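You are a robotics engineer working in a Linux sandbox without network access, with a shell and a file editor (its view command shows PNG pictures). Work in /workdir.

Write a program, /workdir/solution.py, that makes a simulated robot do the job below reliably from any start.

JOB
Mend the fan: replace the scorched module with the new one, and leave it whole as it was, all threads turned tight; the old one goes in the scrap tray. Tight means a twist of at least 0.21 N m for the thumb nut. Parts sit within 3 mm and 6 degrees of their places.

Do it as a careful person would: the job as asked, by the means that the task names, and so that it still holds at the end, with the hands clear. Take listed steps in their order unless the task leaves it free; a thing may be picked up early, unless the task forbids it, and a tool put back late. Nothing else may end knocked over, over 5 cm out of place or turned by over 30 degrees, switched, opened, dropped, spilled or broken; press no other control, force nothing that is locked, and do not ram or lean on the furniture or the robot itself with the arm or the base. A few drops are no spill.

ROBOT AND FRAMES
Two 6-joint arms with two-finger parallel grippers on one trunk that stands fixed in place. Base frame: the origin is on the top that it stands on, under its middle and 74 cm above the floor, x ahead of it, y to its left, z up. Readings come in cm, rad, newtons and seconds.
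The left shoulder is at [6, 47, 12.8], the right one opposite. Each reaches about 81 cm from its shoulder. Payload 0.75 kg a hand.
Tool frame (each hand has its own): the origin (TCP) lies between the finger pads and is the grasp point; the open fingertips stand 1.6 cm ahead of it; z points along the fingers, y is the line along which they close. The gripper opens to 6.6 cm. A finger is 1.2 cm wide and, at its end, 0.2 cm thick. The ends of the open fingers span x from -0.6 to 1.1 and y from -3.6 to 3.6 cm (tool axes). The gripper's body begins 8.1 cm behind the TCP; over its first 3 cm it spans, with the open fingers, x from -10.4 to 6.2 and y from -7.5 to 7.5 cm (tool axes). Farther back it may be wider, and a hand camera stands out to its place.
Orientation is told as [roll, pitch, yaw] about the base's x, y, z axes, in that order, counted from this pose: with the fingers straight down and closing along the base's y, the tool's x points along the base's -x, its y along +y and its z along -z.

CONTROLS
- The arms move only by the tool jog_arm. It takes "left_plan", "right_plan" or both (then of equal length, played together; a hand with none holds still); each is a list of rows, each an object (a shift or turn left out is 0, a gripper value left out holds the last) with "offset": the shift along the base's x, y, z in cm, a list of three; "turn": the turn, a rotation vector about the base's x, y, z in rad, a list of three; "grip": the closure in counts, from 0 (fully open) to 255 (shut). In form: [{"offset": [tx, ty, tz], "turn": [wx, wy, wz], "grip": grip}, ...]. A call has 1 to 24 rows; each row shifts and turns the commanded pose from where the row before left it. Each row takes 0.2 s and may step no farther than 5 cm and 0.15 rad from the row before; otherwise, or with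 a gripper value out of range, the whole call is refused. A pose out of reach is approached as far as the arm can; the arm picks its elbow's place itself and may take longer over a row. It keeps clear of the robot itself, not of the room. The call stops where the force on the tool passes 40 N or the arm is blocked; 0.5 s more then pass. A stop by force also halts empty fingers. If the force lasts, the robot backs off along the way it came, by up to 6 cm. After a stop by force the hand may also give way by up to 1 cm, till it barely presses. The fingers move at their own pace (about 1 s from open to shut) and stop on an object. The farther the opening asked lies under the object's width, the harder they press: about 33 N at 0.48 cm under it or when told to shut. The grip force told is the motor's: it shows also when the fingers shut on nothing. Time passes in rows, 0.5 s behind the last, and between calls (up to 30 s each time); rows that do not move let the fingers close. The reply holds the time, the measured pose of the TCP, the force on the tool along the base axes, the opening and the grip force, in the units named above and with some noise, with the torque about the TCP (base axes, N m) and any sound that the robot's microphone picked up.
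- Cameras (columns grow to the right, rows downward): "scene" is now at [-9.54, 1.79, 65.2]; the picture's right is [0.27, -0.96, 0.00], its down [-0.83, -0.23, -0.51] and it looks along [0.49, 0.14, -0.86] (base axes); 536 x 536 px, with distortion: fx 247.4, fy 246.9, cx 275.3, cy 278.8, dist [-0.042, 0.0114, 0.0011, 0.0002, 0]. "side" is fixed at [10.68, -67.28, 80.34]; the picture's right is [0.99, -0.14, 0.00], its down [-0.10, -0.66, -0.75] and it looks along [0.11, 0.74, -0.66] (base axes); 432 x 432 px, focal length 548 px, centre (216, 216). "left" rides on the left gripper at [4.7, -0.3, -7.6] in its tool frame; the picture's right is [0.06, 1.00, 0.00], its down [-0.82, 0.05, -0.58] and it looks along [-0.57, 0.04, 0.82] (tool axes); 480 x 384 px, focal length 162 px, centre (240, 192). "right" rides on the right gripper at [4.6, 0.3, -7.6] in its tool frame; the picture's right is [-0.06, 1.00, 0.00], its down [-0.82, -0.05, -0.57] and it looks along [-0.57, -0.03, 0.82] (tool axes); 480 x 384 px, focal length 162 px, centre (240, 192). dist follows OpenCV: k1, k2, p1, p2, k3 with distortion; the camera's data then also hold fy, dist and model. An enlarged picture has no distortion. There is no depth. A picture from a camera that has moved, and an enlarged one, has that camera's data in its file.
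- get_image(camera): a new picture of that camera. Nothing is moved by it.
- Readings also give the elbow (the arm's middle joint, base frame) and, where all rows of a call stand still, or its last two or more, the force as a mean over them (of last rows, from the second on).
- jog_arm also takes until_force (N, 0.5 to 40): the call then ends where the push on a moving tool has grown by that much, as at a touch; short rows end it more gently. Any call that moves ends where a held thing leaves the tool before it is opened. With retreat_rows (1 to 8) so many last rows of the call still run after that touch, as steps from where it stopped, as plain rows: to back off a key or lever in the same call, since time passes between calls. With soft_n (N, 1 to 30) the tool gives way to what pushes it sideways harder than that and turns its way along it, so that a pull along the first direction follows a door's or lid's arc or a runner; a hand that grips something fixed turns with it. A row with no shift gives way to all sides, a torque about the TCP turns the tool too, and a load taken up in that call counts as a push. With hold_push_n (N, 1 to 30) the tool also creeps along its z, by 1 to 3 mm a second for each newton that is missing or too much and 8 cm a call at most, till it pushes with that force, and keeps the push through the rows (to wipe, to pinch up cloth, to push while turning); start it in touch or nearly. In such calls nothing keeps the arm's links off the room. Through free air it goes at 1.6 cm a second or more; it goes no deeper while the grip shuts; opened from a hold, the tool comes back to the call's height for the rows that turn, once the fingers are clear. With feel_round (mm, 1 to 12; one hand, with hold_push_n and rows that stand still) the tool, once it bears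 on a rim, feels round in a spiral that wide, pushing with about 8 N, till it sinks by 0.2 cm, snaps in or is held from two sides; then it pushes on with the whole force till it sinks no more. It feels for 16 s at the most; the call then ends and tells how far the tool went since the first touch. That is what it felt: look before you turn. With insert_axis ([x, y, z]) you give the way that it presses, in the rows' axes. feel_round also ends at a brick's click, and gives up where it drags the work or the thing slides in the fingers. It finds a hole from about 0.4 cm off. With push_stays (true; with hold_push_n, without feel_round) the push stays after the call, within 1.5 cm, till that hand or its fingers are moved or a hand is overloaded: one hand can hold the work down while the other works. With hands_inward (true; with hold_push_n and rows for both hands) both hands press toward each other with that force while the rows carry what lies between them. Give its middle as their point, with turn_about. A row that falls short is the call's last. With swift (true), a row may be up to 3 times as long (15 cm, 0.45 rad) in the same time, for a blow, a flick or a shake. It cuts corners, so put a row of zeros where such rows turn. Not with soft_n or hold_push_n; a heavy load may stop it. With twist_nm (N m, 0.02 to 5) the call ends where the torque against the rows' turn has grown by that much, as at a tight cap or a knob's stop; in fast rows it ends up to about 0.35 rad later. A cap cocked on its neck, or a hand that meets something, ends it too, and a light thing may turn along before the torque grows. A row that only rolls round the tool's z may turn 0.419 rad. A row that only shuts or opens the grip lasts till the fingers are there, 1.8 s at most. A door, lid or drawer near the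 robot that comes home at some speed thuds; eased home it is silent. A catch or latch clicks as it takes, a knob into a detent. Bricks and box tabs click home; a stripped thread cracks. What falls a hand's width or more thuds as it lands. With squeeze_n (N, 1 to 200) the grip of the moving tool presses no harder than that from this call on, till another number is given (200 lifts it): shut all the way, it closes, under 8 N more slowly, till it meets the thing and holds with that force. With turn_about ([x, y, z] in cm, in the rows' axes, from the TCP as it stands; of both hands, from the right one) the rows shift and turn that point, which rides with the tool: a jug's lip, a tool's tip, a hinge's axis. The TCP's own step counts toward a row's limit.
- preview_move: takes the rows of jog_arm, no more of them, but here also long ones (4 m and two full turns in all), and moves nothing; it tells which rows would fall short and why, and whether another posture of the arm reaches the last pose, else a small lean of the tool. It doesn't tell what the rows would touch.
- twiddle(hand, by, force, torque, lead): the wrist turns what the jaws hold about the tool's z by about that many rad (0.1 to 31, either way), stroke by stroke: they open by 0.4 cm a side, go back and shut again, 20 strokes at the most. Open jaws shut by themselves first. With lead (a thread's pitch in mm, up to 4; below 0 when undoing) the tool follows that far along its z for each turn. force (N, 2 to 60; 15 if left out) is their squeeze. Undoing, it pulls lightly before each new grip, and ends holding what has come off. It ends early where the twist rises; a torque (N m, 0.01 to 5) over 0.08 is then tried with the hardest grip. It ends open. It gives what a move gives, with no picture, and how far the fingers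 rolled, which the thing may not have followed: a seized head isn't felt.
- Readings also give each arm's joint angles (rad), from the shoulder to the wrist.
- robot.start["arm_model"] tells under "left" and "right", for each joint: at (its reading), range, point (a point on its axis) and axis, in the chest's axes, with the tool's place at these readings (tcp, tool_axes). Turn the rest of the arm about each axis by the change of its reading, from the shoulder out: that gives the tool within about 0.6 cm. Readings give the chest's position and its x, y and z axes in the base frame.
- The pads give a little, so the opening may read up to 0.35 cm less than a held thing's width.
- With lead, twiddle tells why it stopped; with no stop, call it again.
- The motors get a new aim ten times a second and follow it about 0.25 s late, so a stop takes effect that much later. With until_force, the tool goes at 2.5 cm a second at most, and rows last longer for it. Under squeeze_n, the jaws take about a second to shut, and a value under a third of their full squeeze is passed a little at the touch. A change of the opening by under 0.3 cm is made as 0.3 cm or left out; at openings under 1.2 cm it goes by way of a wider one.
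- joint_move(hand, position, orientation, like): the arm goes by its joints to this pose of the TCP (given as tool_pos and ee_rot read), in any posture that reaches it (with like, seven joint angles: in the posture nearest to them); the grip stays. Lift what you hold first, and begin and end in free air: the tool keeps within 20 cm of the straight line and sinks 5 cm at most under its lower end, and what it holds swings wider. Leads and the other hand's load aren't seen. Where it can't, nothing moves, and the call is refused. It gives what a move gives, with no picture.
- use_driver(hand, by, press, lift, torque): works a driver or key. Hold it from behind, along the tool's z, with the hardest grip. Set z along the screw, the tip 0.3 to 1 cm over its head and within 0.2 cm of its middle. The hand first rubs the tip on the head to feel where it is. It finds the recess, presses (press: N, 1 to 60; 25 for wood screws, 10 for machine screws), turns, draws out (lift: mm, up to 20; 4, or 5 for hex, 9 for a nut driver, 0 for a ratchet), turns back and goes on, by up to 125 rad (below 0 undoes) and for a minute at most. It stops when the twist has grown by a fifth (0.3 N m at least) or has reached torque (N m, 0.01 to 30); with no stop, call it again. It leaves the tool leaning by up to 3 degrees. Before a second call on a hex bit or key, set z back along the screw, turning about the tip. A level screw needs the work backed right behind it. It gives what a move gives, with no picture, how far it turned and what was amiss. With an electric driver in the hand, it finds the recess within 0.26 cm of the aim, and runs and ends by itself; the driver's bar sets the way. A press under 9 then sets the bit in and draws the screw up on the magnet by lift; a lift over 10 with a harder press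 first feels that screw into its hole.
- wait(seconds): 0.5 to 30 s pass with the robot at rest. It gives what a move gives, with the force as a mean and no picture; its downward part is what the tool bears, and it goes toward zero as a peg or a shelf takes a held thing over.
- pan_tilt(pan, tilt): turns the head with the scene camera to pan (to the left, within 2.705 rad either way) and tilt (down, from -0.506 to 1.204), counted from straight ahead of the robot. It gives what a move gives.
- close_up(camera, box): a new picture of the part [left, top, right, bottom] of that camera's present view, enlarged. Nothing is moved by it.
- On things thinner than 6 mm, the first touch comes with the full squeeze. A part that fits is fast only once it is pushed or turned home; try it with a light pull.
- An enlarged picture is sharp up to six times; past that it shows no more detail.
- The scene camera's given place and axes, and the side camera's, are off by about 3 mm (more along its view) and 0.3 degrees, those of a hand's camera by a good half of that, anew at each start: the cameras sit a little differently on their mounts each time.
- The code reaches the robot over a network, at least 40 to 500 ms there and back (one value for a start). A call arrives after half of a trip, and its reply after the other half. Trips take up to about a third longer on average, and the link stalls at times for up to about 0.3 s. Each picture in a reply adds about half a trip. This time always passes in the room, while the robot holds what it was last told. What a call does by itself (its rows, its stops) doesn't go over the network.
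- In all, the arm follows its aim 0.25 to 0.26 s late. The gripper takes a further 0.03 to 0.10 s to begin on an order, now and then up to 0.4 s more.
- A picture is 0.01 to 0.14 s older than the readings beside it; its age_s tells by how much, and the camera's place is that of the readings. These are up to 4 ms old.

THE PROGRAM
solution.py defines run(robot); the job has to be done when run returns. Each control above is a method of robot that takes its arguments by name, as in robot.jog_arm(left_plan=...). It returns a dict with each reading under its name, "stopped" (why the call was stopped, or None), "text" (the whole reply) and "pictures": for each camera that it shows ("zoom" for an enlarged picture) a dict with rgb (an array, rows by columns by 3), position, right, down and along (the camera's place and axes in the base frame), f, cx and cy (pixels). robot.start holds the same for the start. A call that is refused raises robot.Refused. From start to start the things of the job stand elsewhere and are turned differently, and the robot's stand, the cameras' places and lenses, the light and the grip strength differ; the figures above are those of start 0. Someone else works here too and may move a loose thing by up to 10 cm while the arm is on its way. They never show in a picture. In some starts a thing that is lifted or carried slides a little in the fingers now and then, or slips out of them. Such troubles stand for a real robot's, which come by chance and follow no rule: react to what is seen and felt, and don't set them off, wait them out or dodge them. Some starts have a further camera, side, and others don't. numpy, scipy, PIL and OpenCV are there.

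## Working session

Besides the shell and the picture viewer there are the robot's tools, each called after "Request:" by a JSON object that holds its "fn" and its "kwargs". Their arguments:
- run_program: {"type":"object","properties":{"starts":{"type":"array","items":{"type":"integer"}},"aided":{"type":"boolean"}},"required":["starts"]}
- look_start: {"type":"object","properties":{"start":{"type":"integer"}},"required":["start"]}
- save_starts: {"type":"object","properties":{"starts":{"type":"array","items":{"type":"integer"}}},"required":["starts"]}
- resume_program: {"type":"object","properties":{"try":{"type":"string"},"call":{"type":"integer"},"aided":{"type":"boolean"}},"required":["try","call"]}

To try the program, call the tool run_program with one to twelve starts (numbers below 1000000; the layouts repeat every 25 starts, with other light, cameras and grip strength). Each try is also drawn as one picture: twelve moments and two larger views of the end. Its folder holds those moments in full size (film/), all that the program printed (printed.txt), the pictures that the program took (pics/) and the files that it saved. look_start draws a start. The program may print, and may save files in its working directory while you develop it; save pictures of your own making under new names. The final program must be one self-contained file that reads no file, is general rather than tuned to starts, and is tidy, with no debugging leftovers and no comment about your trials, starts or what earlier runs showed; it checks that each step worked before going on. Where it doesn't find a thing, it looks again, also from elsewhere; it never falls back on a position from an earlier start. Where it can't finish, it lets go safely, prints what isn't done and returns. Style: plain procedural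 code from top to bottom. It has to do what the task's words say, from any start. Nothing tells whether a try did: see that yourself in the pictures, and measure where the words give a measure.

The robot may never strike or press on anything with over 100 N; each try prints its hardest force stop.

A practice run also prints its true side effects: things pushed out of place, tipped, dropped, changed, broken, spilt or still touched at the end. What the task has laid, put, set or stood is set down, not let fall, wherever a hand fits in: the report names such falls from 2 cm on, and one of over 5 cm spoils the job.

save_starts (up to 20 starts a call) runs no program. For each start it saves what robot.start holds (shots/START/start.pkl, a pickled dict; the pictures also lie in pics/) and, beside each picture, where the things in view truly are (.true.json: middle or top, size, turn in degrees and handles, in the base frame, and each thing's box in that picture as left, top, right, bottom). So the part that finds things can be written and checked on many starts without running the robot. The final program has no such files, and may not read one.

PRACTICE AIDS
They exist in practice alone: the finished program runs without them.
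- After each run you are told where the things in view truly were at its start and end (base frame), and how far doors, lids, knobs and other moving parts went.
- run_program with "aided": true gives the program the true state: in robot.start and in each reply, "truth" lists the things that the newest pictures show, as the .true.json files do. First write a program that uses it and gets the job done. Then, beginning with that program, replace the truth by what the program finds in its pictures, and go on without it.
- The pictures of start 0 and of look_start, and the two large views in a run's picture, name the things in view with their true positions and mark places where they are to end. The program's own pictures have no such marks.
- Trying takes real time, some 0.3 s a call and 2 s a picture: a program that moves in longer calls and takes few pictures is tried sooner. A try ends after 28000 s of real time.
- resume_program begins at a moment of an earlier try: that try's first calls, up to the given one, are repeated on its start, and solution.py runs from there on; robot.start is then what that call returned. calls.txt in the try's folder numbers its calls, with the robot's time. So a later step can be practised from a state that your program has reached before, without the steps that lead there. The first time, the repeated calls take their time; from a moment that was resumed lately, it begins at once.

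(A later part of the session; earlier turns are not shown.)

```bash
cd /workdir && cat c_job.py
```

```text
# ---------------------------------------------------------------- moving about

TRAVEL_HEIGHT, REST_HEIGHT = 18.5, 31.0
ROLL_LIMIT = 2.9
EASY_REACH, LOW_REACH = 49.0, 55.0
TOUCH = 7.5
SLANT = 0.73


def from_shoulder(hand, point):
    """The distance and the direction of a point from a shoulder, seen from above."""
    way = point[..., :2] - state[hand]["points"][0, :2]
    return np.linalg.norm(way, axis=-1), np.arctan2(way[..., 1], way[..., 0])


def wrist_twist(hand):
    """How far the wrist is turned from the middle of its range, counter-clockwise as seen from above."""
    return wrap(read(hand, "ee_rot")[2] - from_shoulder(hand, read(hand, "tool_pos"))[1])


def hand_for(place, preferred):
    """The preferred hand if it reaches a place, or else the nearer one."""
    return min(HANDS, key=lambda hand: (max(from_shoulder(hand, place)[0], LOW_REACH), hand != preferred))


def highest(hand, position, axes):
    """The position, lowered as far as needed for the arm to reach it with some ease, and the joint angles about there."""
    spare = spin(from_shoulder(hand, position)[1]) @ [0.5, 0.0, 0.8]
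    for sink in np.arange(0.0, max(position[2] - 14.5, 0.1), 0.5):
        q = inverse(hand, position + spare - sink * UP, axes)
        if q is not None:
            return position - sink * UP, q
    raise Mishap(f"the {hand} arm cannot reach {np.round(position, 1)}")


def pose_for(hand, place, height, turn, lean=0.0):
    """The pose that brings the held part, or else the grasp point, to a height over a place and a turn against it.

    With a lean, the hand's body is tipped toward the place's x axis.
    """
    hold = state[hand]["held"]["hold"] if state[hand]["held"] else np.zeros(6)
    yaw = spin(place[3] + turn - hold[3])
    position = place[:3] + height * UP - yaw @ hold[:3]
    wanted = axes = matrix(lean * spin(place[3])[:, 1]) @ yaw @ matrix([*hold[4:], 0.0]) @ FINGERS_DOWN
    for _ in range(3):
        axes = matrix(-wrist_axes(hand, highest(hand, position, axes)[1]) @ state[hand]["wrist_error"]) @ wanted
    return position, axes


def travel(hand, position, axes, within=0.06):
    """Go to a pose, with the other hand out of the way; unless it is close by, the way leads over everything on the table."""
    clear_off("right" if hand == "left" else "left")
    here, here_axes = tool_pose(hand)
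    if np.hypot(*(position - here)[:2]) > 1.2 or np.linalg.norm(rotvec(axes @ here_axes.T)) > 0.3:
        height = max(TRAVEL_HEIGHT, here[2], position[2])
        if height > here[2] + 0.5:
            move(hand, highest(hand, np.r_[here[:2], height], here_axes)[0], here_axes)
        move(hand, highest(hand, np.r_[position[:2], height], axes)[0], axes)
    settle(hand, highest(hand, position, axes)[0], axes, within)


def clear_off(hand):
    """Raise a hand and take it to its side, out of the head's view."""
    position, axes = tool_pose(hand)
    rest = np.r_[state[hand]["points"][0, :2] * [1.0, 0.86] + [23.0, 0.0], REST_HEIGHT]
    if np.linalg.norm(position - rest) < 9.0:
        return
    if position[2] < REST_HEIGHT - 1.0:
        raised = np.r_[position[:2], REST_HEIGHT]
        if inverse(hand, raised + 4 * UP, axes) is None:
            move(hand, highest(hand, np.r_[position[:2], max(position[2], TRAVEL_HEIGHT)], axes)[0], axes)
            raised, axes, _ = forward(hand, joints(hand) - [0.0, 0.22, 0.0, 0.0, 0.0, 0.0])
        move(hand, raised, axes)
    move(hand, rest, FINGERS_DOWN, 3.0)


def lower(hand, position, axes, step):
    """Go straight down to a pose in small steps, until something is in the way. Returns the height still missing."""
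    stalls = 0
    for _ in range(60):
        z = read(hand, "tool_pos")[2]
        way = min(z - position[2], step)
        if way < 0.1:
            break
        move(hand, np.r_[position[:2], z - way], axes)
        stalls = stalls + 1 if z - read(hand, "tool_pos")[2] < 0.4 * way else 0
        push = read(hand, "contact_force")[2]
        if push + 2.2 * stalls > TOUCH:
            press(hand, min(3.0 - push, 0.0))
            break
    return read(hand, "tool_pos")[2] - position[2]


def lift(hand, position, axes, step):
    """Go straight up to a pose in small steps."""
    for _ in range(30):
        z = read(hand, "tool_pos")[2]
        if z > position[2] - 0.1:
            return
        move(hand, np.r_[position[:2], min(z + step, position[2])], axes)
    raise Mishap("the hand is held down")


def set_grip(hand, opening):
    play(hand, [{"grip": int(255 * (1 - min(opening / FULL_OPENING, 1)))}])


def roll(hand, angle, step, **options):
    """Turn the tool about its own axis, counter-clockwise as seen from above."""
    count = int(abs(angle) / step) + 1
    return play(hand, [{"turn": (state[hand]["aim"][1][:, 2] * -angle / count).tolist()}] * count, **options)


# ---------------------------------------------------------------- finding things

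WIDE_AREAS = np.array([[18.0, 17.0, 0.0], [22.0, -15.0, 0.0], [35.0, 30.0, 0.0], [5.0, 30.0, 0.0]])
SMALL_AREAS = np.array([[26.0, 12.0, 0.0], [10.0, 18.0, 0.0], [28.0, 32.0, 0.0], [26.0, -12.0, 0.0], [10.0, -18.0, 0.0]])


def new_site(name, shape, look, score, place=None):
    """A thing on the table: its shape, its look from afar, the contrast score that it has to reach and its place."""
    return {"name": name, "shape": shape, "look": look, "score": score, "place": place, "home": None}


def overhead_view(middle, reach):
    """A picture of a part of the table from a hand held high over it."""
    hand = hand_for(middle, state["worker"])
    distance, direction = from_shoulder(hand, middle)
    position = middle + spin(direction) @ [np.clip(distance, 22.0, 42.0) - distance, 0.0, REST_HEIGHT]
    travel(hand, position, spin(direction) @ FINGERS_DOWN, 1.0)
    return without_paper(hand_view(hand, NUT, np.r_[middle, 0.0], reach))


def guesses(site):
    """Places within reach where a thing seems to be, view after view: around its last place, then all over the table."""
    shape, last = site["look"], site["place"]
    searches = [(table_view, middle, 30.0) for middle in WIDE_AREAS] + [(overhead_view, middle, 13.0) for middle in SMALL_AREAS]
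    if last is not None:
        searches = [(viewer, np.r_[last[:2], 0.0], 13.0) for viewer in (table_view, overhead_view)] + searches
    for viewer, middle, reach in searches:
        for hand in HANDS:
            clear_off(hand)
        view = viewer(middle, reach + 4.0)
        found = [match(view, shape, place, 0.6, 0.1, 0.0) for place in candidates(view, shape, middle, reach)]
        for _, (place, *_), score in sorted(found, key=lambda each: -each[2]):
            nearest = min(from_shoulder(hand, place)[0] for hand in HANDS)
            if score > site["score"] and np.hypot(*place[:2]) > 6.0 and 14.0 < nearest < LOW_REACH + 1.5:
                yield place if last is None else np.r_[place[:3], last[3] + wrap(place[3] - last[3], 2 * np.pi / shape["folds"])]
    raise Mishap(f"the {site['name']} is not to be seen")


def observe(hand, site, reach, lean=0.002):
    """Measure a thing with a hand's camera; if it fits poorly, it is also tried somewhat lower and higher.

    Returns its place and the tilt of the tool, or None if it is not there.
    """
    view, doubt = hand_view(hand, site["shape"], site["place"], reach + 1.2), np.array([5.0, 5.0, 0.5, 0.3, lean, lean])
    fits = (fit(view, site["shape"], np.r_[site["place"] + [0.0, 0.0, z, 0.0], 0.0, 0.0], doubt,
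                reach, 0.1 + 0.06 * reach, 0.4 + 7 * lean) for z in (0.0, -0.8, 0.8))
    first = next(fits)
    values, score, share = first if first[2] > 0.75 else next((other for other in fits if other[2] > 0.88), first)
    return values if share > 0.48 and score + min(share, 0.75) > site["score"] + 0.55 else None


def hover(hand, place):
    """Go over a place at travelling height, or stop a little short of it if it is far out."""
    distance, direction = from_shoulder(hand, place)
    over = np.r_[place[:2] - spin(direction)[:2, 0] * max(distance - EASY_REACH - 2.0, 0.0), TRAVEL_HEIGHT, direction]
    turns = [0.0, 0.4, -0.4, 0.8, -0.8]
    travel(hand, *pose_for(hand, over, 0.0, turns[np.argmin(awkwardness(hand, {"place": over}, turns))]), 0.3)


def look_down(hand, site, reach):
    """Measure a thing from travelling height."""
    hover(hand, site["place"])
    return observe(hand, site, reach, 0.01 if state[hand]["calibrated"] else 0.1)


def seek(site):
    """Look for a thing until a hand's camera bears a guess out."""
    for place in guesses(site):
        values = look_down(hand_for(place, state["worker"]), dict(site, place=place), 3.0)
        if values is not None:
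            site["place"] = site["home"] = values[:4]
            return


def check_hold(hand):
    """Measure where the body of the held part lies in the hand; it may have slid down. Returns whether it has been made out."""
    part = state[hand]["held"]
    body = dict(part["shape"], blocks=[corners for corners in part["shape"]["blocks"] if corners[1, 1] > 0.0])
    view = hand_view(hand, body, part["hold"], 1.4, in_hand=True)
    for slide in (0.0, 0.6, 1.2, 1.8):
        expected = part["hold"] - [0.0, 0.0, slide, 0.0, 0.0, 0.0]
        values, score, share = fit(view, body, expected, np.array([0.5, 0.1, 0.5, 0.03, 0.003, 0.05]), 0.8, 0.0, 0.13)
        if share > 0.65 and score > 0.2 and np.abs(values - expected).max() < 1.5:
            part["hold"] = values
            return True
    return False


def obstacles(site):
    """Points on top of the head's post and of the things that lie around a site."""
    points = [np.c_[circle(2.3, 12), np.full(13, REST_HEIGHT)]]
    for other in [state["fan"], state["tray"]] + [part["site"] for part in state["parts"]]:
        if other is not None and other is not site and other["place"] is not None:
            ridges = [np.linspace([*low[:2], high[2]], high, 9) for low, high in other["shape"]["blocks"]]
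            points.append(placed(np.vstack([line["points"] for line in other["shape"]["outlines"]] + ridges), other["place"]))
    return np.vstack(points)


def awkwardness(hand, site, turns):
    """For each turn of the hand down at a site: how far it twists the wrist, and how near the hand comes to other things."""
    held = state[hand]["held"]
    yaws = site["place"][3] + np.array(turns) - (held["hold"][3] if held else 0.0)
    twists = np.abs(wrap(yaws - from_shoulder(hand, site["place"])[1]))
    around = obstacles(site) - site["place"][:3] - 2.0 * UP
    gaps = np.array([min(np.maximum(low - points, points - high).max(axis=1).min() for low, high in HAND_BODY)
                     for points in (around @ spin(yaw) for yaw in yaws)])
    return 100 * (twists > ROLL_LIMIT) + twists + 5 * np.maximum(1.5 - gaps, 0.0)


def line_up(hand, site, heights, turns, lean=0.002, level=0, extra_cost=0.0):
    """Come down over a site, correcting by the hand's camera at each of the heights; it is sought anew if it has gone.

    Returns the turn chosen and the tilt of the tool as it was last seen.
    """
    turn, searches = None, 0
    for _ in range(14):
        if turn is None:
            turn = turns[np.argmin(awkwardness(hand, site, turns) + extra_cost)]
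        travel(hand, *pose_for(hand, site["place"], heights[level], turn), 0.06 if level == len(heights) - 1 else 0.15)
        if state[hand]["held"] and not check_hold(hand):
            raise Mishap(f"the {state[hand]['held']['name']} lies askew in the fingers")
        values = observe(hand, site, 1.0 if level else 3.0, lean)
        shift = np.inf if values is None else np.hypot(*(values[:2] - site["place"][:2]))
        if values is not None:
            site.update(place=values[:4], home=values[:4] if site["home"] is None else site["home"])
        elif level == 0:
            searches += 1
            if searches > 2:
                break
            seek(site)
        if shift > 0.7:
            level, turn = 0, None
        elif level < len(heights) - 1:
            level += 1
        else:
            return turn, values[4:]
    raise Mishap(f"the hand does not come into line with the {site['name']}")


def free_spot(part, hands, nearest=21.0, turns=(0.0,), own_place=None):
    """A place on the bare table with room for a part, within the reach of these hands. Its own place counts as bare.

    The place's yaw is the direction from the first hand's shoulder, with the best of the turns added.
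    """
    for hand in HANDS:
        clear_off(hand)
    fan, pitch, cells = state["fan"]["place"], 0.5, 80
    middle = np.r_[fan[:2] + np.mean([state[hand]["points"][0, :2] for hand in hands], axis=0), 0.0] / 2
    view = table_view(middle, cells * pitch)
    grey, warm = (flatten(view, view[channel], middle, 0.0, cells, pitch) for channel in ("grey", "warm"))
    bare = ((np.hypot(*np.gradient(grey)) + np.hypot(*np.gradient(warm)) < 0.06)
            & (np.abs(grey - np.nanmedian(grey)) < 0.6) & (np.abs(warm - np.nanmedian(warm)) < 0.1))
    spots = middle[:2] + np.dstack(np.meshgrid(*[np.arange(-cells, cells + 1) * pitch] * 2))
    if own_place is not None:
        bare |= np.linalg.norm(spots - own_place[:2], axis=2) < 4.0
    room, headroom = (distance_transform_edt(np.pad(mask, 1))[1:-1, 1:-1] * pitch for mask in (bare, np.isfinite(grey)))
    to_fan, yaws = np.linalg.norm(spots - fan[:2], axis=2), np.add.outer(turns, from_shoulder(hands[0], spots)[1])
    margins = [headroom - 9, to_fan - 7 - part["span"], np.linalg.norm(spots, axis=2) - 7 - part["span"], spots[..., 0] + 5]
    for hand in hands:
        margins += [from_shoulder(hand, spots)[0] - nearest, LOW_REACH - 2 - from_shoulder(hand, spots)[0]]
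    margin, (rows, columns) = np.min(margins, axis=0), np.indices(room.shape)
    for x, y, radius in part["room"]:
        shift = (x + 1j * y) * np.exp(1j * yaws) / pitch
        margin = np.minimum(margin, map_coordinates(room, [rows + shift.imag, columns + shift.real], order=1) - radius)
    if margin.max() < -1.0:
        raise Mishap(f"there is no room on the table for the {part['name']}")
    merit = np.minimum(margin, 2.5) - 0.06 * np.abs(to_fan - 24) + 0.06 * np.minimum(headroom, 18) - 100 * (margin < -1.0)
    best = np.unravel_index(np.argmax(merit), margin.shape)
    return np.r_[spots[best[1:]], 0.0, yaws[best]]


# ---------------------------------------------------------------- calibration

def calibrate(hand, site):
    """Find how the camera sits on the hand, from the fingertips, and how the hand leans, from a thing that stands level."""
    arm = state[hand]
    height = max(line["points"][:, 2].max() for line in site["shape"]["outlines"]) / 2 + 10.5
    set_grip(hand, FULL_OPENING)
    for twist in () if arm["calibrated"] else (0.0, 0.7, -0.7, 1.4, -1.4, 2.1):
        turn = from_shoulder(hand, site["place"])[1] + twist - site["place"][3]
        travel(hand, *pose_for(hand, site["place"], 20.0, turn), 0.5)
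        view = dict(hand_view(hand, FINGERTIPS, np.zeros(4), 0.9, in_hand=True), hand=None)
< truncated lines 298-487 >
...d laid down again. The nut, which may roll, is looked for and tipped over.
    """
    spot = room_to_lean(hand, part, part["site"]["place"])
    take(hand, part)
    set_down(hand, spot + [0.0, 0.0, 0.0, np.pi / 2])
    site = part["site"]
    overhead, (flat, on_edge) = site["place"], part["middle"]
    part.update(part["ways"][0], site=None, last=overhead)
    set_grip(hand, FULL_OPENING)
    for back in (8.5, 5.0):
        travel(hand, *pointing_at(hand, np.r_[site["place"][:3] + flat * UP, spot[3]], back, 0.0, SLANT), 0.15)
        values = observe(hand, site, 2.0, 0.02)
        if values is None:
            raise Mishap(f"the {part['name']} is not where it was put")
        site["place"] = values[:4]
    slanted = np.r_[site["place"][:3], spot[3]]
    roll_over(hand, part, slanted, SLANT, flat, on_edge)
    if part["shape"] is HEAD:
        roll_over(hand, dict(part, width=2 * flat), overhead, 0.0, on_edge, on_edge)
        roll_over(hand, part, slanted, SLANT, on_edge, flat)
    locate(part)


def free_hands():
    """Put down what the hands still hold, open them and raise them."""
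    for hand in HANDS:
        part, (position, axes) = state[hand]["held"], tool_pose(hand)
        carrying = part and grips(hand, part)
        if carrying and part["site"]:
            lower(hand, position - 1.5 * UP, axes, 0.25)
        if not carrying or part["site"]:
            let_go(hand)
        if position[2] < TRAVEL_HEIGHT:
            lift(hand, highest(hand, np.r_[position[:2], TRAVEL_HEIGHT], axes)[0], axes, 0.8)
        if state[hand]["held"]:
            set_down(hand, free_spot(part, [hand]))
        set_grip(hand, FULL_OPENING)


def glimpse(hand, shape, place, reach, turn):
    """Where near a place the hand's camera best sees a shape that has no sharp edges to go by, and its contrast score."""
    size = max(np.hypot(*line["points"][:, :2].T).max() for line in shape["outlines"])
    _, (found, *_), score = match(hand_view(hand, NUT, place, reach + size), shape, place, reach, turn, 0.0)
    return found, score


def pinch(hand, part, place, height, turn):
    """Grip a part that does not lie flat, and raise it."""
    position, axes = pose_for(hand, place, height, turn)
    set_grip(hand, part["width"] + 2.4)
    travel(hand, position + 5.0 * UP, axes, 0.15)
    settle(hand, position, axes, 0.1)
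    grasp(hand, part, height)
    lift(hand, position + 2.0 * UP, axes, 0.5)


def pick_off(hand, nut):
    """If the nut has come to lean on the stud, put it on the table. Returns whether it was there."""
    perch, spot = state["fan"]["place"] + [0.0, 0.0, NUT_SEAT - 0.2, 0.0], free_spot(nut, [hand])
    hover(hand, perch)
    place, score = glimpse(hand, NUT, perch, 2.4, 0.0)
    if score < 0.5:
        return False
    direction = from_shoulder(hand, place)[1]
    place[3] = direction + wrap(np.arctan2(place[1] - perch[1], place[0] - perch[0]) - direction, np.pi)
    pinch(hand, nut, place, nut["grasp_height"] + 0.2, 0.0)
    set_down(hand, spot)
    return True


def tip_over(hand, part, place, shape, width, height, turn, lean):
    """If a part stands on edge near a place, put it down aslant, so that it tips over. Returns whether it was there."""
    place, score = glimpse(hand, shape, place, 4.0, np.pi)
    if score < 0.85:
        return False
    spot = room_to_lean(hand, part, place)
    turn += np.pi * np.argmin(awkwardness(hand, site_for(part, place), [turn, turn + np.pi]))
    travel(hand, *pose_for(hand, place, 3 * height, turn), 0.15)
    part["last"], score = glimpse(hand, shape, place, 1.5, 0.3)
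    if score < 0.7:
        raise Mishap(f"the {part['name']} is no longer where it stood")
    part["width"] = width
    pinch(hand, part, part["last"], height, turn)
    position, axes = pose_for(hand, spot, 0.0, turn, lean)
    travel(hand, position + 4.0 * UP, axes, 0.2)
    lay_down(hand, position, axes)
    return True


def shows_top(hand, part, place):
    """Whether a part lies right way up: its top is smooth where its underside has a step."""
    if "face" not in part:
        return True
    view = hand_view(hand, part["shape"], place, 1.2)
    profiles = sample(cv2.GaussianBlur(view["grey"], (0, 0), 1.0), project(view, placed(part["face"], place)))
    return np.median(np.ptp(profiles, axis=1)) < part["smooth"]


def locate(part):
    """Find a part that has left the hand: it has dropped onto the stud or beside it, or lies on the table, any way up."""
    fan = state["fan"]
    part.update(part["ways"][0])
    seated = fan["place"] + [0.0, 0.0, part["stud_seat"], 0.0]
    if np.hypot(*(part["last"] - seated)[:2]) < 3.0:
        values = look_down(state["worker"], dict(site_for(part, seated), score=0.4), 2.0)
        if values is not None and np.linalg.norm(values[:3] - seated[:3]) < 0.55:
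            return record(part, fan, part["stud_seat"])
        if values is not None:
            return record(part, dict(site_for(part, values[:4]), score=0.4))
        if part["shape"] is NUT and pick_off(state["worker"], part):
            return
    for place in guesses(site_for(part, part["last"])):
        hand = hand_for(place, state["worker"])
        for way in part["ways"]:
            part.update(way)
            values = look_down(hand, dict(site_for(part, place), score=0.92), 3.0)
            if values is not None and (way is not part["ways"][0] or shows_top(hand, part, values[:4])):
                return record(part, site_for(part, values[:4]))
        if any(tip_over(hand, part, place, **way) for way in part["toppled"]):
            return locate(part)


# ---------------------------------------------------------------- the thumb nut

STROKE = 5.4
PITCH = 0.1
TIGHT, WRIST_FRICTION = 0.21, 0.08


def grip_nut(hand, nut, twist):
    """Shut the fingers on the nut where it sits on the stud, with the wrist twisted so far from the middle of its range."""
    fan, height = state["fan"], nut["seat"] + nut["grasp_height"]
    position, axes = tool_pose(hand)
    near = np.linalg.norm(fan["place"][:3] + height * UP - position) < 1.2
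    if near:
        lift(hand, np.r_[position[:2], fan["place"][2] + height], axes, 0.4)
        roll(hand, twist - wrist_twist(hand), 0.41)
    else:
        set_grip(hand, nut["width"] + 1.6)
    for _ in range(3):
        yaw = fan["place"][3]
        turn = from_shoulder(hand, fan["place"])[1] + twist - yaw
        line_up(hand, fan, [height + 3.0, height], [turn], 0.01, int(near))
        if abs(fan["place"][3] - yaw) < 0.15:
            break
    settle(hand, *pose_for(hand, fan["place"], height, turn), 0.04)
    grasp(hand, nut, nut["grasp_height"])


def bear_down(hand, force):
    """Press the fan onto the table by its nut, so that it does not turn along. Returns the push that has been added."""
    added = 0.0
    for _ in range(4):
        missing = min(force - read(hand, "contact_force")[2], 10.0, force + 10.0 - added)
        if missing > 1.5:
            press(hand, missing)
            added += missing
    return added


def turn_nut(hand, nut, angle, step, force, **options):
    """Give the gripped nut one stroke. Returns whether the twist has ended it."""
    start, added = wrist_twist(hand), bear_down(hand, force)
    stopped = roll(hand, angle, step, **options)
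    if not stopped:
        press(hand, -added)
    record(nut, nut["site"], np.clip(nut["seat"] + PITCH * (wrist_twist(hand) - start) / (2 * np.pi), NUT_SEAT, NUT_ON_TIP))
    return stopped


def unscrew(hand, nut):
    """Undo the nut until it can be raised without the fan coming along. On the stud's tip it may lock against the turn."""
    fan = state["fan"]
    for count in range(16):
        grip_nut(hand, nut, -STROKE / 2)
        if nut["seat"] < NUT_ON_TIP:
            step, force = (0.1, 15.0) if nut["seat"] == NUT_SEAT else (0.3, 10.0)
            turn_nut(hand, nut, STROKE, step, force)
        elif count:
            turn_nut(hand, nut, STROKE, 0.11, 10.0, twist_nm=0.1)
        if nut["seat"] == NUT_ON_TIP:
            position, axes = tool_pose(hand)
            record(nut, None)
            lift(hand, position + 1.2 * UP, axes, 0.4)
            values = observe(hand, fan, 1.0)
            if values is not None and values[2] < fan["place"][2] + 0.5:
                return
            record(nut, fan, NUT_ON_TIP)
            lower(hand, position - 0.5 * UP, axes, 0.3)
        let_go(hand)
    raise Mishap("the thumb nut does not come off")


def tighten(hand, nut):
    """Turn the nut in small steps, reading the twist after each. Returns the twist that the nut has taken.

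    The readings hold the wrist's own friction too, and the fingers' if they slide down onto the head.
    """
    grip_nut(hand, nut, 0.3)
    height, added, twists = read(hand, "tool_pos")[2], bear_down(hand, 15.0), [0.0, 0.0]
    while len(twists) < 18 and np.mean(twists[-3:]) - WRIST_FRICTION < TIGHT + 0.09:
        roll(hand, -0.035, 0.02)
        twists.append(read(hand, "wrist_torque")[2])
    slid = read(hand, "tool_pos")[2] < height - 0.35
    press(hand, -added)
    let_go(hand)
    return 0.0 if slid else np.convolve(twists, np.ones(3) / 3).max() - WRIST_FRICTION


def screw_down(nut):
    """Run the nut down until it bears, then tighten it."""
    hand = state["worker"]
    for _ in range(16):
        grip_nut(hand, nut, STROKE / 2)
        bears = turn_nut(hand, nut, -STROKE, 0.11, 12.0, twist_nm=0.1)
        let_go(hand)
        twist = tighten(hand, nut) if bears else 0.0
        if twist > TIGHT + 0.03:
            print(f"The thumb nut is tightened with {twist:.2f} N m")
            return
    raise Mishap("the thumb nut does not get tight")


def shift_fan(nut):
    """Carry the whole fan by its tight nut, just off the table, to the place where it was found or a little nearer to the arm."""
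    fan, hand = state["fan"], state["worker"]
    distance, direction = from_shoulder(hand, fan["home"])
    goal = fan["home"] + np.r_[spin(direction)[:, 0] * np.clip(EASY_REACH - distance, -3.8, 0.0), 0.0]
    grip_nut(hand, nut, 0.0)
    start, turn = fan["place"], read(hand, "ee_rot")[2] - fan["place"][3]
    for share, height in ((0.25, 1.5), (0.6, 1.1), (1.0, 0.8)):
        fan["place"] = start + share * (goal - start) * [1.0, 1.0, 0.0, 1.0]
        position, axes = pose_for(hand, fan["place"], nut["seat"], turn)
        move(hand, position + height * UP, axes, 0.04)
    lower(hand, position - 1.0 * UP, axes, 0.25)
    let_go(hand)


# ---------------------------------------------------------------- the job

def survey(nut, rest):
    """Find the things, choose the hand that is to work on the fan, and draw the fan nearer if that hand hardly reaches it."""
    fan = state["fan"]
    for site in (fan, rest, state["tray"]):
        if site["place"] is None:
            site["place"] = next(guesses(site))
    hand = state["worker"] = min(HANDS, key=lambda each: from_shoulder(each, fan["place"])[0])
    calibrate(hand, fan)
    if from_shoulder(hand, fan["place"])[0] > EASY_REACH + 2.5:
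        shift_fan(nut)
        calibrate(hand, fan)


def has_arrived(part, goal):
    site = part["site"]
    if state["fan"] is site or state["fan"] is goal:
        return site is goal
    if goal is None:
        return site["place"][2] < 3.0
    return (np.abs((site["place"] - goal["place"])[:3] @ spin(goal["place"][3])) < [5.0, 3.5, 1.2]).all()


def bring(part, goal):
    """Bring a part onto the stud, into the tray or, with no goal, onto the table; one hand may pass it to the other there."""
    fan, worker = state["fan"], state["worker"]
    receiver = hand_for(goal["place"], worker) if goal is state["tray"] else worker
    for _ in range(5):
        if has_arrived(part, goal):
            return
        hand = worker if part["site"] is fan else hand_for(part["site"]["place"], receiver)
        if not state[hand]["calibrated"]:
            calibrate(hand, part["site"])
        if part["shape"] is not part["ways"][0]["shape"]:
            turn_upright(hand, part)
            continue
        spot = free_spot(part, [receiver, hand]) if goal is None or hand != receiver else None
        if part["site"] is fan and part["shape"] is NUT:
            unscrew(hand, part)
        else:
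            take(hand, part)
        if spot is not None:
            set_down(hand, spot)
        elif goal is fan:
            put_on_stud(hand)
        else:
            turn, _ = line_up(hand, goal, [12.0], [np.pi / 2, -np.pi / 2])
            set_down(hand, goal["place"] + [0.0, 0.0, TRAY_FLOOR + 0.3, turn])
    raise Mishap(f"the {part['name']} has not come to its place")


def inspect(nut):
    """Look the whole fan over from above, and stand it back in its place if the work has drawn it away."""
    fan, hand = state["fan"], state["worker"]
    for _ in range(3):
        line_up(hand, fan, [TRAVEL_HEIGHT], [0.0, np.pi], 0.01)
        if not lies_at(hand, nut, fan["place"] + [0.0, 0.0, NUT_SEAT, 0.0]):
            raise Mishap("the thumb nut does not sit down on the head")
        away = fan["place"] - fan["home"]
        if np.hypot(*away[:2]) < 4.3 and abs(away[3]) < 0.3:
            return
        shift_fan(nut)
    raise Mishap("the fan does not stand in its place")


def recover():
    free_hands()
    for part in state["parts"]:
        if part["site"] is None:
            locate(part)


def persist(remedy, step, *arguments):
    """Do a step, starting it again after the remedy if something goes wrong. Returns whether it has been done."""
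    for attempt in range(8):
        try:
            if attempt:
                remedy()
            step(*arguments)
            return True
        except (Mishap, ValueError) as reason:
            print(f"Trouble: {reason}")
    return False


def run(robot):
    set_up(robot)
    nut, head, old, new = describe_parts()
    fan = new_site("fan", FOOT, FOOT, 0.62)
    rest = new_site("new module", MODULE_ON_REST, MODULE_ON_REST, 0.65)
    tray = new_site("scrap tray", TRAY, TRAY, 0.47)
    state.update(fan=fan, tray=tray, parts=[nut, head, old, new], worker=HANDS[0])
    for part, site, seat in ((old, fan, MODULE_SEAT), (head, fan, HEAD_SEAT), (nut, fan, NUT_SEAT), (new, rest, REST_TOP)):
        record(part, site, seat)
    steps = [("find the things", survey, nut, rest),
             ("take the thumb nut off", bring, nut, None),
             ("take the head off", bring, head, None),
             ("put the scorched module in the tray", bring, old, tray),
             ("put the new module on", bring, new, fan),
             ("put the head back", bring, head, fan),
             ("put the thumb nut back", bring, nut, fan),
             ("tighten the thumb nut", screw_down, nut),
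             ("check the mended fan", inspect, nut)]
    while steps and persist(recover, *steps[0][1:]):
        steps.pop(0)
    if steps:
        print("Not done: " + "; ".join(step[0] for step in steps))
    persist(free_hands, free_hands)
    for hand in HANDS:
        persist(free_hands, clear_off, hand)
```

```bash
cd /workdir && sed -n 295,490p c_job.py
```

```text
        turn = from_shoulder(hand, site["place"])[1] + twist - site["place"][3]
        travel(hand, *pose_for(hand, site["place"], 20.0, turn), 0.5)
        view = dict(hand_view(hand, FINGERTIPS, np.zeros(4), 0.9, in_hand=True), hand=None)
        values, _, share = fit(view, FINGERTIPS, np.zeros(6), np.array([0.3, 0.3, 0.3, 0.01, 1.0, 1.0]), 0.7, 0.0, 0.13)
        if share > 0.85:
            arm["mount"] = (arm["mount"][0] - FINGERS_DOWN @ values[:3], arm["mount"][1])
            break
    _, tilt = line_up(hand, site, [height + 3.0], [0.0, np.pi], lean=0.1)
    arm["wrist_error"] += np.linalg.solve(wrist_axes(hand, joints(hand)), [*tilt, 0.0])
    for _ in range(3):
        rolls, readings = [], []
        for quarter in (0.0, np.pi / 2, np.pi):
            turn, tilt = line_up(hand, site, [height], quarter + np.array([0.0, -0.5, 0.5]), lean=0.02)
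            rolls.append([1.0, np.exp(1j * (site["place"][3] + turn))])
            readings.append([complex(*site["place"][:2]), complex(*tilt)])
        (steady, turning), misfit = np.linalg.lstsq(rolls, readings, rcond=None)[:2]
        if misfit[0] < 0.15 ** 2 and misfit[1] < 0.012 ** 2 and abs(turning[0]) < 0.3:
            arm["wrist_error"] += np.linalg.solve(wrist_axes(hand, joints(hand)), [steady[1].real, steady[1].imag, 0.0])
            skew = FINGERS_DOWN @ matrix([turning[1].real, turning[1].imag, 0.0]) @ FINGERS_DOWN
            eye, axes = arm["mount"]
            arm["mount"] = (skew @ eye - FINGERS_DOWN @ [turning[0].real, turning[0].imag, 0.0], axes @ skew.T)
            break
    arm["calibrated"] = True


# ---------------------------------------------------------------- handling parts

def describe_parts():
    """The thumb nut, the head, the scorched module and the new one.

    ways: for each way that a part can lie, right way up first, its shape and the width and height at which it is gripped
    toppled: for each way that it can stand on edge, its shape, how it is gripped then and the lean from which it tips over
    look: its shape as seen from afar
    stud_seat: the height at which it comes to rest on the stud
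    grip_turns: the turns of the hand against it that leave the fingers room on the fan
    span, room: how far the hand with it juts out, and the discs (x, y, radius) that it needs on the table
    face, smooth: lines across its top, and the most that the brightness changes along them unless it is upturned
    middle, depth: the height of its middle lying and on edge, and how far behind that the grasp point is when it is turned over
    """
    disc, blades = [(0.0, 0.0, 4.5)], [(x, -5.0, 2.8) for x in (-6.5, -3.0, 0.0, 3.0, 6.5)]
    nut = dict(name="thumb nut", look=LOOSE_NUT, stud_seat=NUT_ON_TIP, grip_turns=np.arange(4) * np.pi / 2,
               ways=[dict(shape=NUT, width=2.95, grasp_height=2.1), dict(shape=UPTURNED_NUT, width=2.95, grasp_height=1.75)],
               span=7.0, room=disc, face=NUT_FACE, smooth=0.14, middle=(0.79, 1.5), depth=1.2,
               toppled=[dict(shape=NUT_ON_EDGE, width=2.95, height=2.7, turn=0.0, lean=0.58)])
    head = dict(name="fan head", look=LOOSE_HEAD, stud_seat=HEAD_SEAT, grip_turns=np.array([np.pi / 2, -np.pi / 2]),
                ways=[dict(shape=HEAD, width=5.35, grasp_height=4.0), dict(shape=UPTURNED_HEAD, width=4.35, grasp_height=4.6)],
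                span=9.0, room=[(0.0, 0.0, 5.5)] + blades, face=HEAD_FACE, smooth=0.3, middle=(2.22, 2.2), depth=0.8,
                toppled=[dict(shape=shape, width=4.44, height=height, turn=np.pi / 2, lean=0.9)
                         for shape, height in ((HEAD_ON_BACK, 3.8), (HEAD_ON_SIDE, 5.3))])
    modules = [dict(name=name, look=shape, stud_seat=MODULE_SEAT, grip_turns=np.array([0.0, np.pi]),
                    ways=[dict(shape=shape, width=4.35, grasp_height=1.25)], span=6.0, room=disc, toppled=[])
               for name, shape in (("scorched module", OLD_MODULE), ("new module", NEW_MODULE))]
    return [dict(part, **part["ways"][0], site=None, seat=0.0, last=None, tried=[]) for part in [nut, head] + modules]


def site_for(part, place):
    return new_site(part["name"], part["shape"], part["look"], 0.55, place)


def record(part, site, seat=0.0):
    """Note at which site and height a part lies, and what the fan looks like then."""
    fan = state["fan"]
    part.update(site=site, seat=seat)
    layers = sorted(((each["shape"], each["seat"]) for each in state["parts"] if each["site"] is fan), key=lambda layer: layer[1])
    fan["shape"] = fan["look"] = stack((FOOT, 0.0), *(layers[1:] or layers))


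def grasp(hand, part, height):
    """Shut the fingers on a part whose underside lies this far below the grasp point."""
    set_grip(hand, 0.0)
    if not grips(hand, part):
        raise Mishap(f"the fingers have missed the {part['name']}")
    part["hold"] = np.array([0.0, 0.0, -height, 0.0, 0.0, 0.0])
    state[hand]["held"] = part


def let_go(hand):
    part, state[hand]["held"] = state[hand]["held"], None
    if part:
        part["last"] = np.r_[read(hand, "tool_pos")[:2], 0.0, 0.0]
    set_grip(hand, read(hand, "grip_width") + 1.6)


def take(hand, part):
    """Grip a part where it lies and raise it straight up, clear of the stud if it is on it.

    A flat part is gripped as deep as the fingertips can go beside it. A grip that has failed is not the first choice again.
    """
    site, seat, fan, folds = part["site"], part["seat"], state["fan"], part["shape"]["folds"]
    turns = part["grip_turns"] if site is fan or folds == 1 else np.arange(folds) * 2 * np.pi / folds
    cost = 2.0 * np.array([part["tried"].count(turn) for turn in turns]) + (awkwardness(hand, fan, turns) if folds == 1 else 0.0)
    part["tried"].append(turns[np.argmin(awkwardness(hand, site, turns) + cost)])
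    if site is not fan:
        part.update(site=None, last=site["place"])
    set_grip(hand, part["width"] + 1.8)
    spare = max(FINGER_LENGTH + 0.4 - part["grasp_height"], 0.0)
    height = seat + part["grasp_height"] + spare
    turn, _ = line_up(hand, site, [max(height + 7.0, 15.0), height + 2.6, height], turns, 0.01, extra_cost=cost)
    position, axes = pose_for(hand, site["place"], height, turn)
    settle(hand, position, axes)
    if spare:
        lower(hand, position - spare * UP, axes, 0.2)
    grasp(hand, part, read(hand, "tool_pos")[2] - site["place"][2] - seat)
    part["hold"][3], part["tried"] = wrap(-turn, 2 * np.pi / folds), []
    record(part, None)
    lift(hand, position + (STUD_TOP - seat + 0.8 if site is fan else 1.5) * UP, axes, 0.5)


def lies_at(hand, part, place):
    """Whether the hand's camera sees a part at this place."""
    values = observe(hand, dict(site_for(part, place), score=0.4), 1.0)
    return values is not None and np.hypot(*(values[:2] - place[:2])) < 0.8 and abs(values[2] - place[2]) < 0.45


def set_down(hand, place):
    """Lower the held part at a place until it rests there, let go and see that it lies there."""
    part = state[hand]["held"]
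    travel(hand, *pose_for(hand, place, 4.0, 0.0), 0.2)
    check_hold(hand)
    position, axes = pose_for(hand, place, 0.0, 0.0)
    lower(hand, position + 1.0 * UP, axes, 0.6)
    if not 0.1 < lower(hand, position - 3.0 * UP, axes, 0.25) < 4.3:
        raise Mishap(f"the {part['name']} does not come to rest on the table")
    let_go(hand)
    place = np.r_[place[:2], read(hand, "tool_pos")[2] - max(-part["hold"][2], FINGER_LENGTH), place[3]]
    lift(hand, position + 3.5 * UP, axes, 1.2)
    if not lies_at(hand, part, place):
        raise Mishap(f"the {part['name']} does not lie where it was put")
    record(part, site_for(part, place))


def put_on_stud(hand):
    """Lower the held part over the stud's tip, trying all round if it does not go on, and let go of it on its seat."""
    part, fan = state[hand]["held"], state["fan"]
    depth = STUD_TOP - part["stud_seat"]
    turns = [0.0] if part["shape"]["folds"] == 1 else part["grip_turns"]
    for count, aside in enumerate(np.vstack([np.zeros((2, 2)), circle(0.2, 6)[1:]])):
        turns = [line_up(hand, fan, STUD_TOP + np.array([2.0, 0.6]), turns, level=min(count, 1))[0]]
        tip, axes = pose_for(hand, fan["place"] + [*aside, 0.0, 0.0], STUD_TOP, turns[0])
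        settle(hand, tip + 0.6 * UP, axes, 0.04)
        if lower(hand, tip - min(depth, 0.8) * UP, axes, 0.2) < min(depth, 0.8) / 2 + 0.05:
            lower(hand, tip - (depth - 1.6) * UP, axes, 0.4)
            if 0.3 < lower(hand, tip - (depth + 0.8) * UP, axes, 0.2) < 1.25:
                break
        lift(hand, tip + 0.6 * UP, axes, 0.4)
    else:
        raise Mishap(f"the {part['name']} does not go onto the stud")
    let_go(hand)
    lift(hand, read(hand, "tool_pos") + 2.6 * UP, axes, 0.9)
    if not lies_at(hand, part, fan["place"] + [0.0, 0.0, part["stud_seat"], 0.0]):
        raise Mishap(f"the {part['name']} does not sit on the stud")
    record(part, fan, part["stud_seat"])


# ---------------------------------------------------------------- parts that have slipped

def pointing_at(hand, aim, back, turn, lean):
    """The pose in which the hand, turned against a place and leaning toward its x axis, points at it from so far back."""
    return pose_for(hand, aim + back * np.r_[spin(aim[3]) @ [np.sin(lean), 0.0, np.cos(lean)], 0.0], 0.0, turn, lean)


def room_to_lean(hand, part, place):
    """For a part that lies at a place: a spot on the table, and the direction in which the hand can lean back from it."""
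    room = [(0.0, 0.0, 5.0)] + [(x, 0.0, 4.0) for x in (5.0, 9.0, 13.0, 16.0)]
    return free_spot(dict(part, room=room, span=13.0), [hand], 30.0, np.pi + np.array([-0.4, 0.4, -0.7, 0.7]), place)


def lay_down(hand, position, axes):
    """Lower the hand from just over a pose until the part rests on the table, let go and draw back."""
    settle(hand, position + 2.0 * UP, axes, 0.1)
    lower(hand, position - 1.0 * UP, axes, 0.2)
    let_go(hand)
    move(hand, read(hand, "tool_pos") - 8.0 * axes[:, 2], axes, 0.8)


def roll_over(hand, part, place, lean, before, after):
    """Grip a part about its middle, roll the hand by half a turn and put it down. Before and after are its middle's heights."""
    position, axes = pointing_at(hand, place + np.r_[before * UP, 0.0], part["depth"], 0.0, lean)
    set_grip(hand, part["width"] + 2.4)
    travel(hand, position - 5.0 * axes[:, 2], axes, 0.3)
    settle(hand, position + 0.5 * UP, axes, 0.1)
    lower(hand, position, axes, 0.2)
    grasp(hand, part, 0.0)
    move(hand, position + 9.0 * UP, axes, 1.0)
    position, axes = pointing_at(hand, place + np.r_[after * UP, 0.0], part["depth"], np.pi, 1.1 * lean)
    move(hand, position + 9.0 * UP, axes)
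    lay_down(hand, position, axes)


def turn_upright(hand, part):
    """Carry an upturned part to where the hand has room to lean, and stand it on edge there.

    The head is then turned about and laid down again. The nut, which may roll, is looked for and tipped over.
    """
    spot = room_to_lean(hand, part, part["site"]["place"])
    take(hand, part)
```

```bash
cd /workdir && cat exp_back.py exp_edge.py; cat mk.sh; cat sm.py; cat tq.sh mv.sh; cat ed.py
```

```text
def experiment(part):
    fan, hand = state["fan"], state["worker"]
    rng = np.random.default_rng(int(1000 * abs(fan["place"][0])))
    for k in range(COUNT):
        spot = room_to_lean(hand, part, part["site"]["place"] if k else None)
        away = free_spot(dict(part, room=[(0, 0, 8.0)]), [hand])
        take(hand, part)
        set_down(hand, spot + [0, 0, 0, np.pi / 2])
        site = part["site"]; set_grip(hand, FULL_OPENING)
        for back in (8.5, 5.0):
            travel(hand, *pointing_at(hand, np.r_[site["place"][:3] + 2.22 * UP, spot[3]], back, 0.0, SLANT), 0.15)
            values = observe(hand, site, 2.0, 0.02)
            if values is not None: site["place"] = values[:4]
        place = np.r_[site["place"][:3], spot[3]]
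        record(part, None)
        roll_over(hand, part, place, SLANT, 2.22, 2.2)
        over = spot + [0, 0, site["place"][2], np.pi / 2]
        position, axes = pointing_at(hand, over + [0, 0, 2.2, 0], 0.8, 0.0, 0.0)
        set_grip(hand, 6.6); travel(hand, position + 9 * UP, axes, 0.3); settle(hand, position, axes, 0.1)
        set_grip(hand, 0.0); move(hand, position + 2 * UP, axes, 1.0)
        a = rng.uniform(-2.8, 2.8) + from_shoulder(hand, away)[1]
        position, axes = pointing_at(hand, np.r_[away[:2], 2.2, a], 0.8, 0.0, 0.0)
        travel(hand, position + 3 * UP, axes); lay_down(hand, position, axes)
        call("get_image", camera=hand)
        t = TRUTH["stove fan head"]; n = D['n']
        msg = f"back {k} call {n} {t['centre']} tilt {t.get('tilt', 0):.0f} a {a:.2f}"
        if PICS:
            print(msg); say("PLACE", np.r_[away[:3], a]); free_hands(); clear_off(hand)
            for viewer in (table_view, overhead_view):
                view = viewer(away[:3] + [3, -3, 0], 17.0)
                for p in candidates(view, LOOSE_HEAD, away[:3] + [3, -3, 0], 13.0): say("cand", p, match(view, LOOSE_HEAD, p, 0.6, 0.1, 0.0)[2])
            site = site_for(part, np.r_[away[:3], a])
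            for twist in (0, 1.0, 2.0, -1.0, -2.0):
                travel(hand, *pose_for(hand, np.r_[away[:3], from_shoulder(hand, away)[1]], 18.5, twist), 0.3); observe(hand, site, 4.0)
            for turn in (0, np.pi):
                if abs(wrap(a + turn - from_shoulder(hand, away)[1])) < 2.9:
                    for h in (15.0, 5.6, 3.0):
                        travel(hand, *pose_for(hand, site["place"], h, turn), 0.1); observe(hand, site, 1.0)
            clear_off(hand)
            return
        def work():
            recover()
            for _ in range(4):
                if part["shape"] is not HEAD: turn_upright(hand, part)
        ok = persist(free_hands, work)
        t = TRUTH["stove fan head"]
        print(msg, "OK" if ok else "FAIL", t['centre'], t.get('tilt', 0), D['n'] - n)
        if not ok: return
_bring = bring
def bring(part, goal):
    if part["name"] == "thumb nut": return _bring(part, goal)
    try: experiment(part)
    except Mishap as e: print("exp", e)
    raise KeyboardInterrupt
_run2 = _run
def _run(robot):
    try: _run2(robot)
    except KeyboardInterrupt: pass

def experiment(nut):
    fan, hand = state["fan"], state["worker"]
    rng = np.random.default_rng(int(1000 * abs(fan["place"][0])))
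    for k in range(4):
        if nut["shape"] is not NUT: turn_upright(hand, nut)
        spot = room_to_lean(hand, nut, nut["site"]["place"] if k else None)
        unscrew(hand, nut) if nut["site"] is fan else take(hand, nut)
        set_down(hand, spot)
        site = nut["site"]; set_grip(hand, FULL_OPENING)
        for back in (10.0, 5.0):
            travel(hand, *pointing_at(hand, np.r_[site["place"][:3] + 0.79 * UP, spot[3]], back, 0.0, SLANT), 0.15)
            values = observe(hand, site, 2.0, 0.02)
            if values is not None: site["place"] = values[:4]
        place = np.r_[nut["site"]["place"][:3], spot[3]]
        record(nut, None)
        roll_over(hand, nut, place, SLANT, 0.79, 1.5)
        if k:
            over = place + [0, 0, 0, np.pi / 2]
            position, axes = pointing_at(hand, over + [0, 0, 1.5, 0], 1.2, 0.0, 0.0)
            set_grip(hand, 4.0); travel(hand, position + 5 * UP, axes, 0.3); settle(hand, position, axes, 0.1)
            set_grip(hand, 0.0); move(hand, position + 2 * UP, axes, 1.0)
            a = rng.uniform(-2.5, 2.5) + from_shoulder(hand, place)[1]
            position, axes = pointing_at(hand, np.r_[over[:2], 1.5 + over[2], a], 1.2, 0.0, 0.0)
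            move(hand, position + 2 * UP, axes); lay_down(hand, position, axes)
        call("get_image", camera=hand)
        t = TRUTH["thumb nut"]; n = D['n']
        msg = f"edge {k} call {n} {t['centre']} tilt {t.get('tilt', 0):.0f}"
        ok = False
        for attempt in range(3):
            try: recover(); ok = True; break
            except Mishap as e: print("  ", e)
        t = TRUTH["thumb nut"]
        print(msg, "OK" if ok else "FAIL", t['centre'], t.get('tilt', 0), D['n'] - n)
        if not ok: return
def bring(part, goal):
    try: experiment(part)
    except Mishap as e: print("exp", e)
    raise KeyboardInterrupt
_run2 = _run
def _run(robot):
    try: _run2(robot)
    except KeyboardInterrupt: pass
cat a_arm.py b_see.py c_job.py dbg.py > solution.py
import sys,re,glob,numpy as np
for run in sorted(glob.glob(f'runs/{sys.argv[1]}_start*'),key=lambda r:int(r.split('start')[1])):
    L=open(run+'/trace.txt').read().split('\n')
    tz=[float(re.search(r'Tz (\S+)',l)[1]) for l in L if 'step -0.035' in l][-3:]
    sh=[float(l.split()[-1]) for l in L if 'fit#' in l]
    F=max(float(re.search(r'F \[(.*?)\]',l)[1].split()[2]) for l in open(run+'/moves.txt'))
    print(run[5:],'tz %.2f'%np.mean(tz or [0]),'Fmax',F,'guess',sum('guess' in l for l in L),'short',sum('SHORT' in l for l in L),'low fits',sum(s<.6 for s in sh),'grasps',sum('< grasp' in l for l in L),'lowers',sum('< lower' in l for l in L),[l.split()[0] for l in L if 'PRINT' in l])
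#!/bin/sh
# tq.sh RUN FROM TO grep-out part
W=250 ./tr.sh $1 $2 $3 "$4" | python -c "
import sys,re
keep='$5'.split(',')
for l in sys.stdin:
    for k in ('foot','head','nut','new','sco'):
        if k not in keep: l=re.sub(k+r'=\S* ?','',l)
    print(l.rstrip()[:150])"
#!/bin/sh
# usage: mv.sh run from to
awk -v a=$2 -v b=$3 '$1+0>=a && $1+0<=b' runs/$1/moves.txt | grep -v close_up | sed -E 's/^([0-9]+) [0-9.]+ jog_arm/\1/; s/  */ /g; s/\[ /[/g; s/ \]/]/g'
def sub(fn, pairs):
    s=open(fn).read()
    for a,b in pairs:
        assert s.count(a)==1,(fn,s.count(a),a[:70])
        s=s.replace(a,b)
    open(fn,'w').write(s)
def between(fn,a,b,new):
    s=open(fn).read(); i=s.index(a); j=s.index(b,i)
    open(fn,'w').write(s[:i]+new+s[j:])
```

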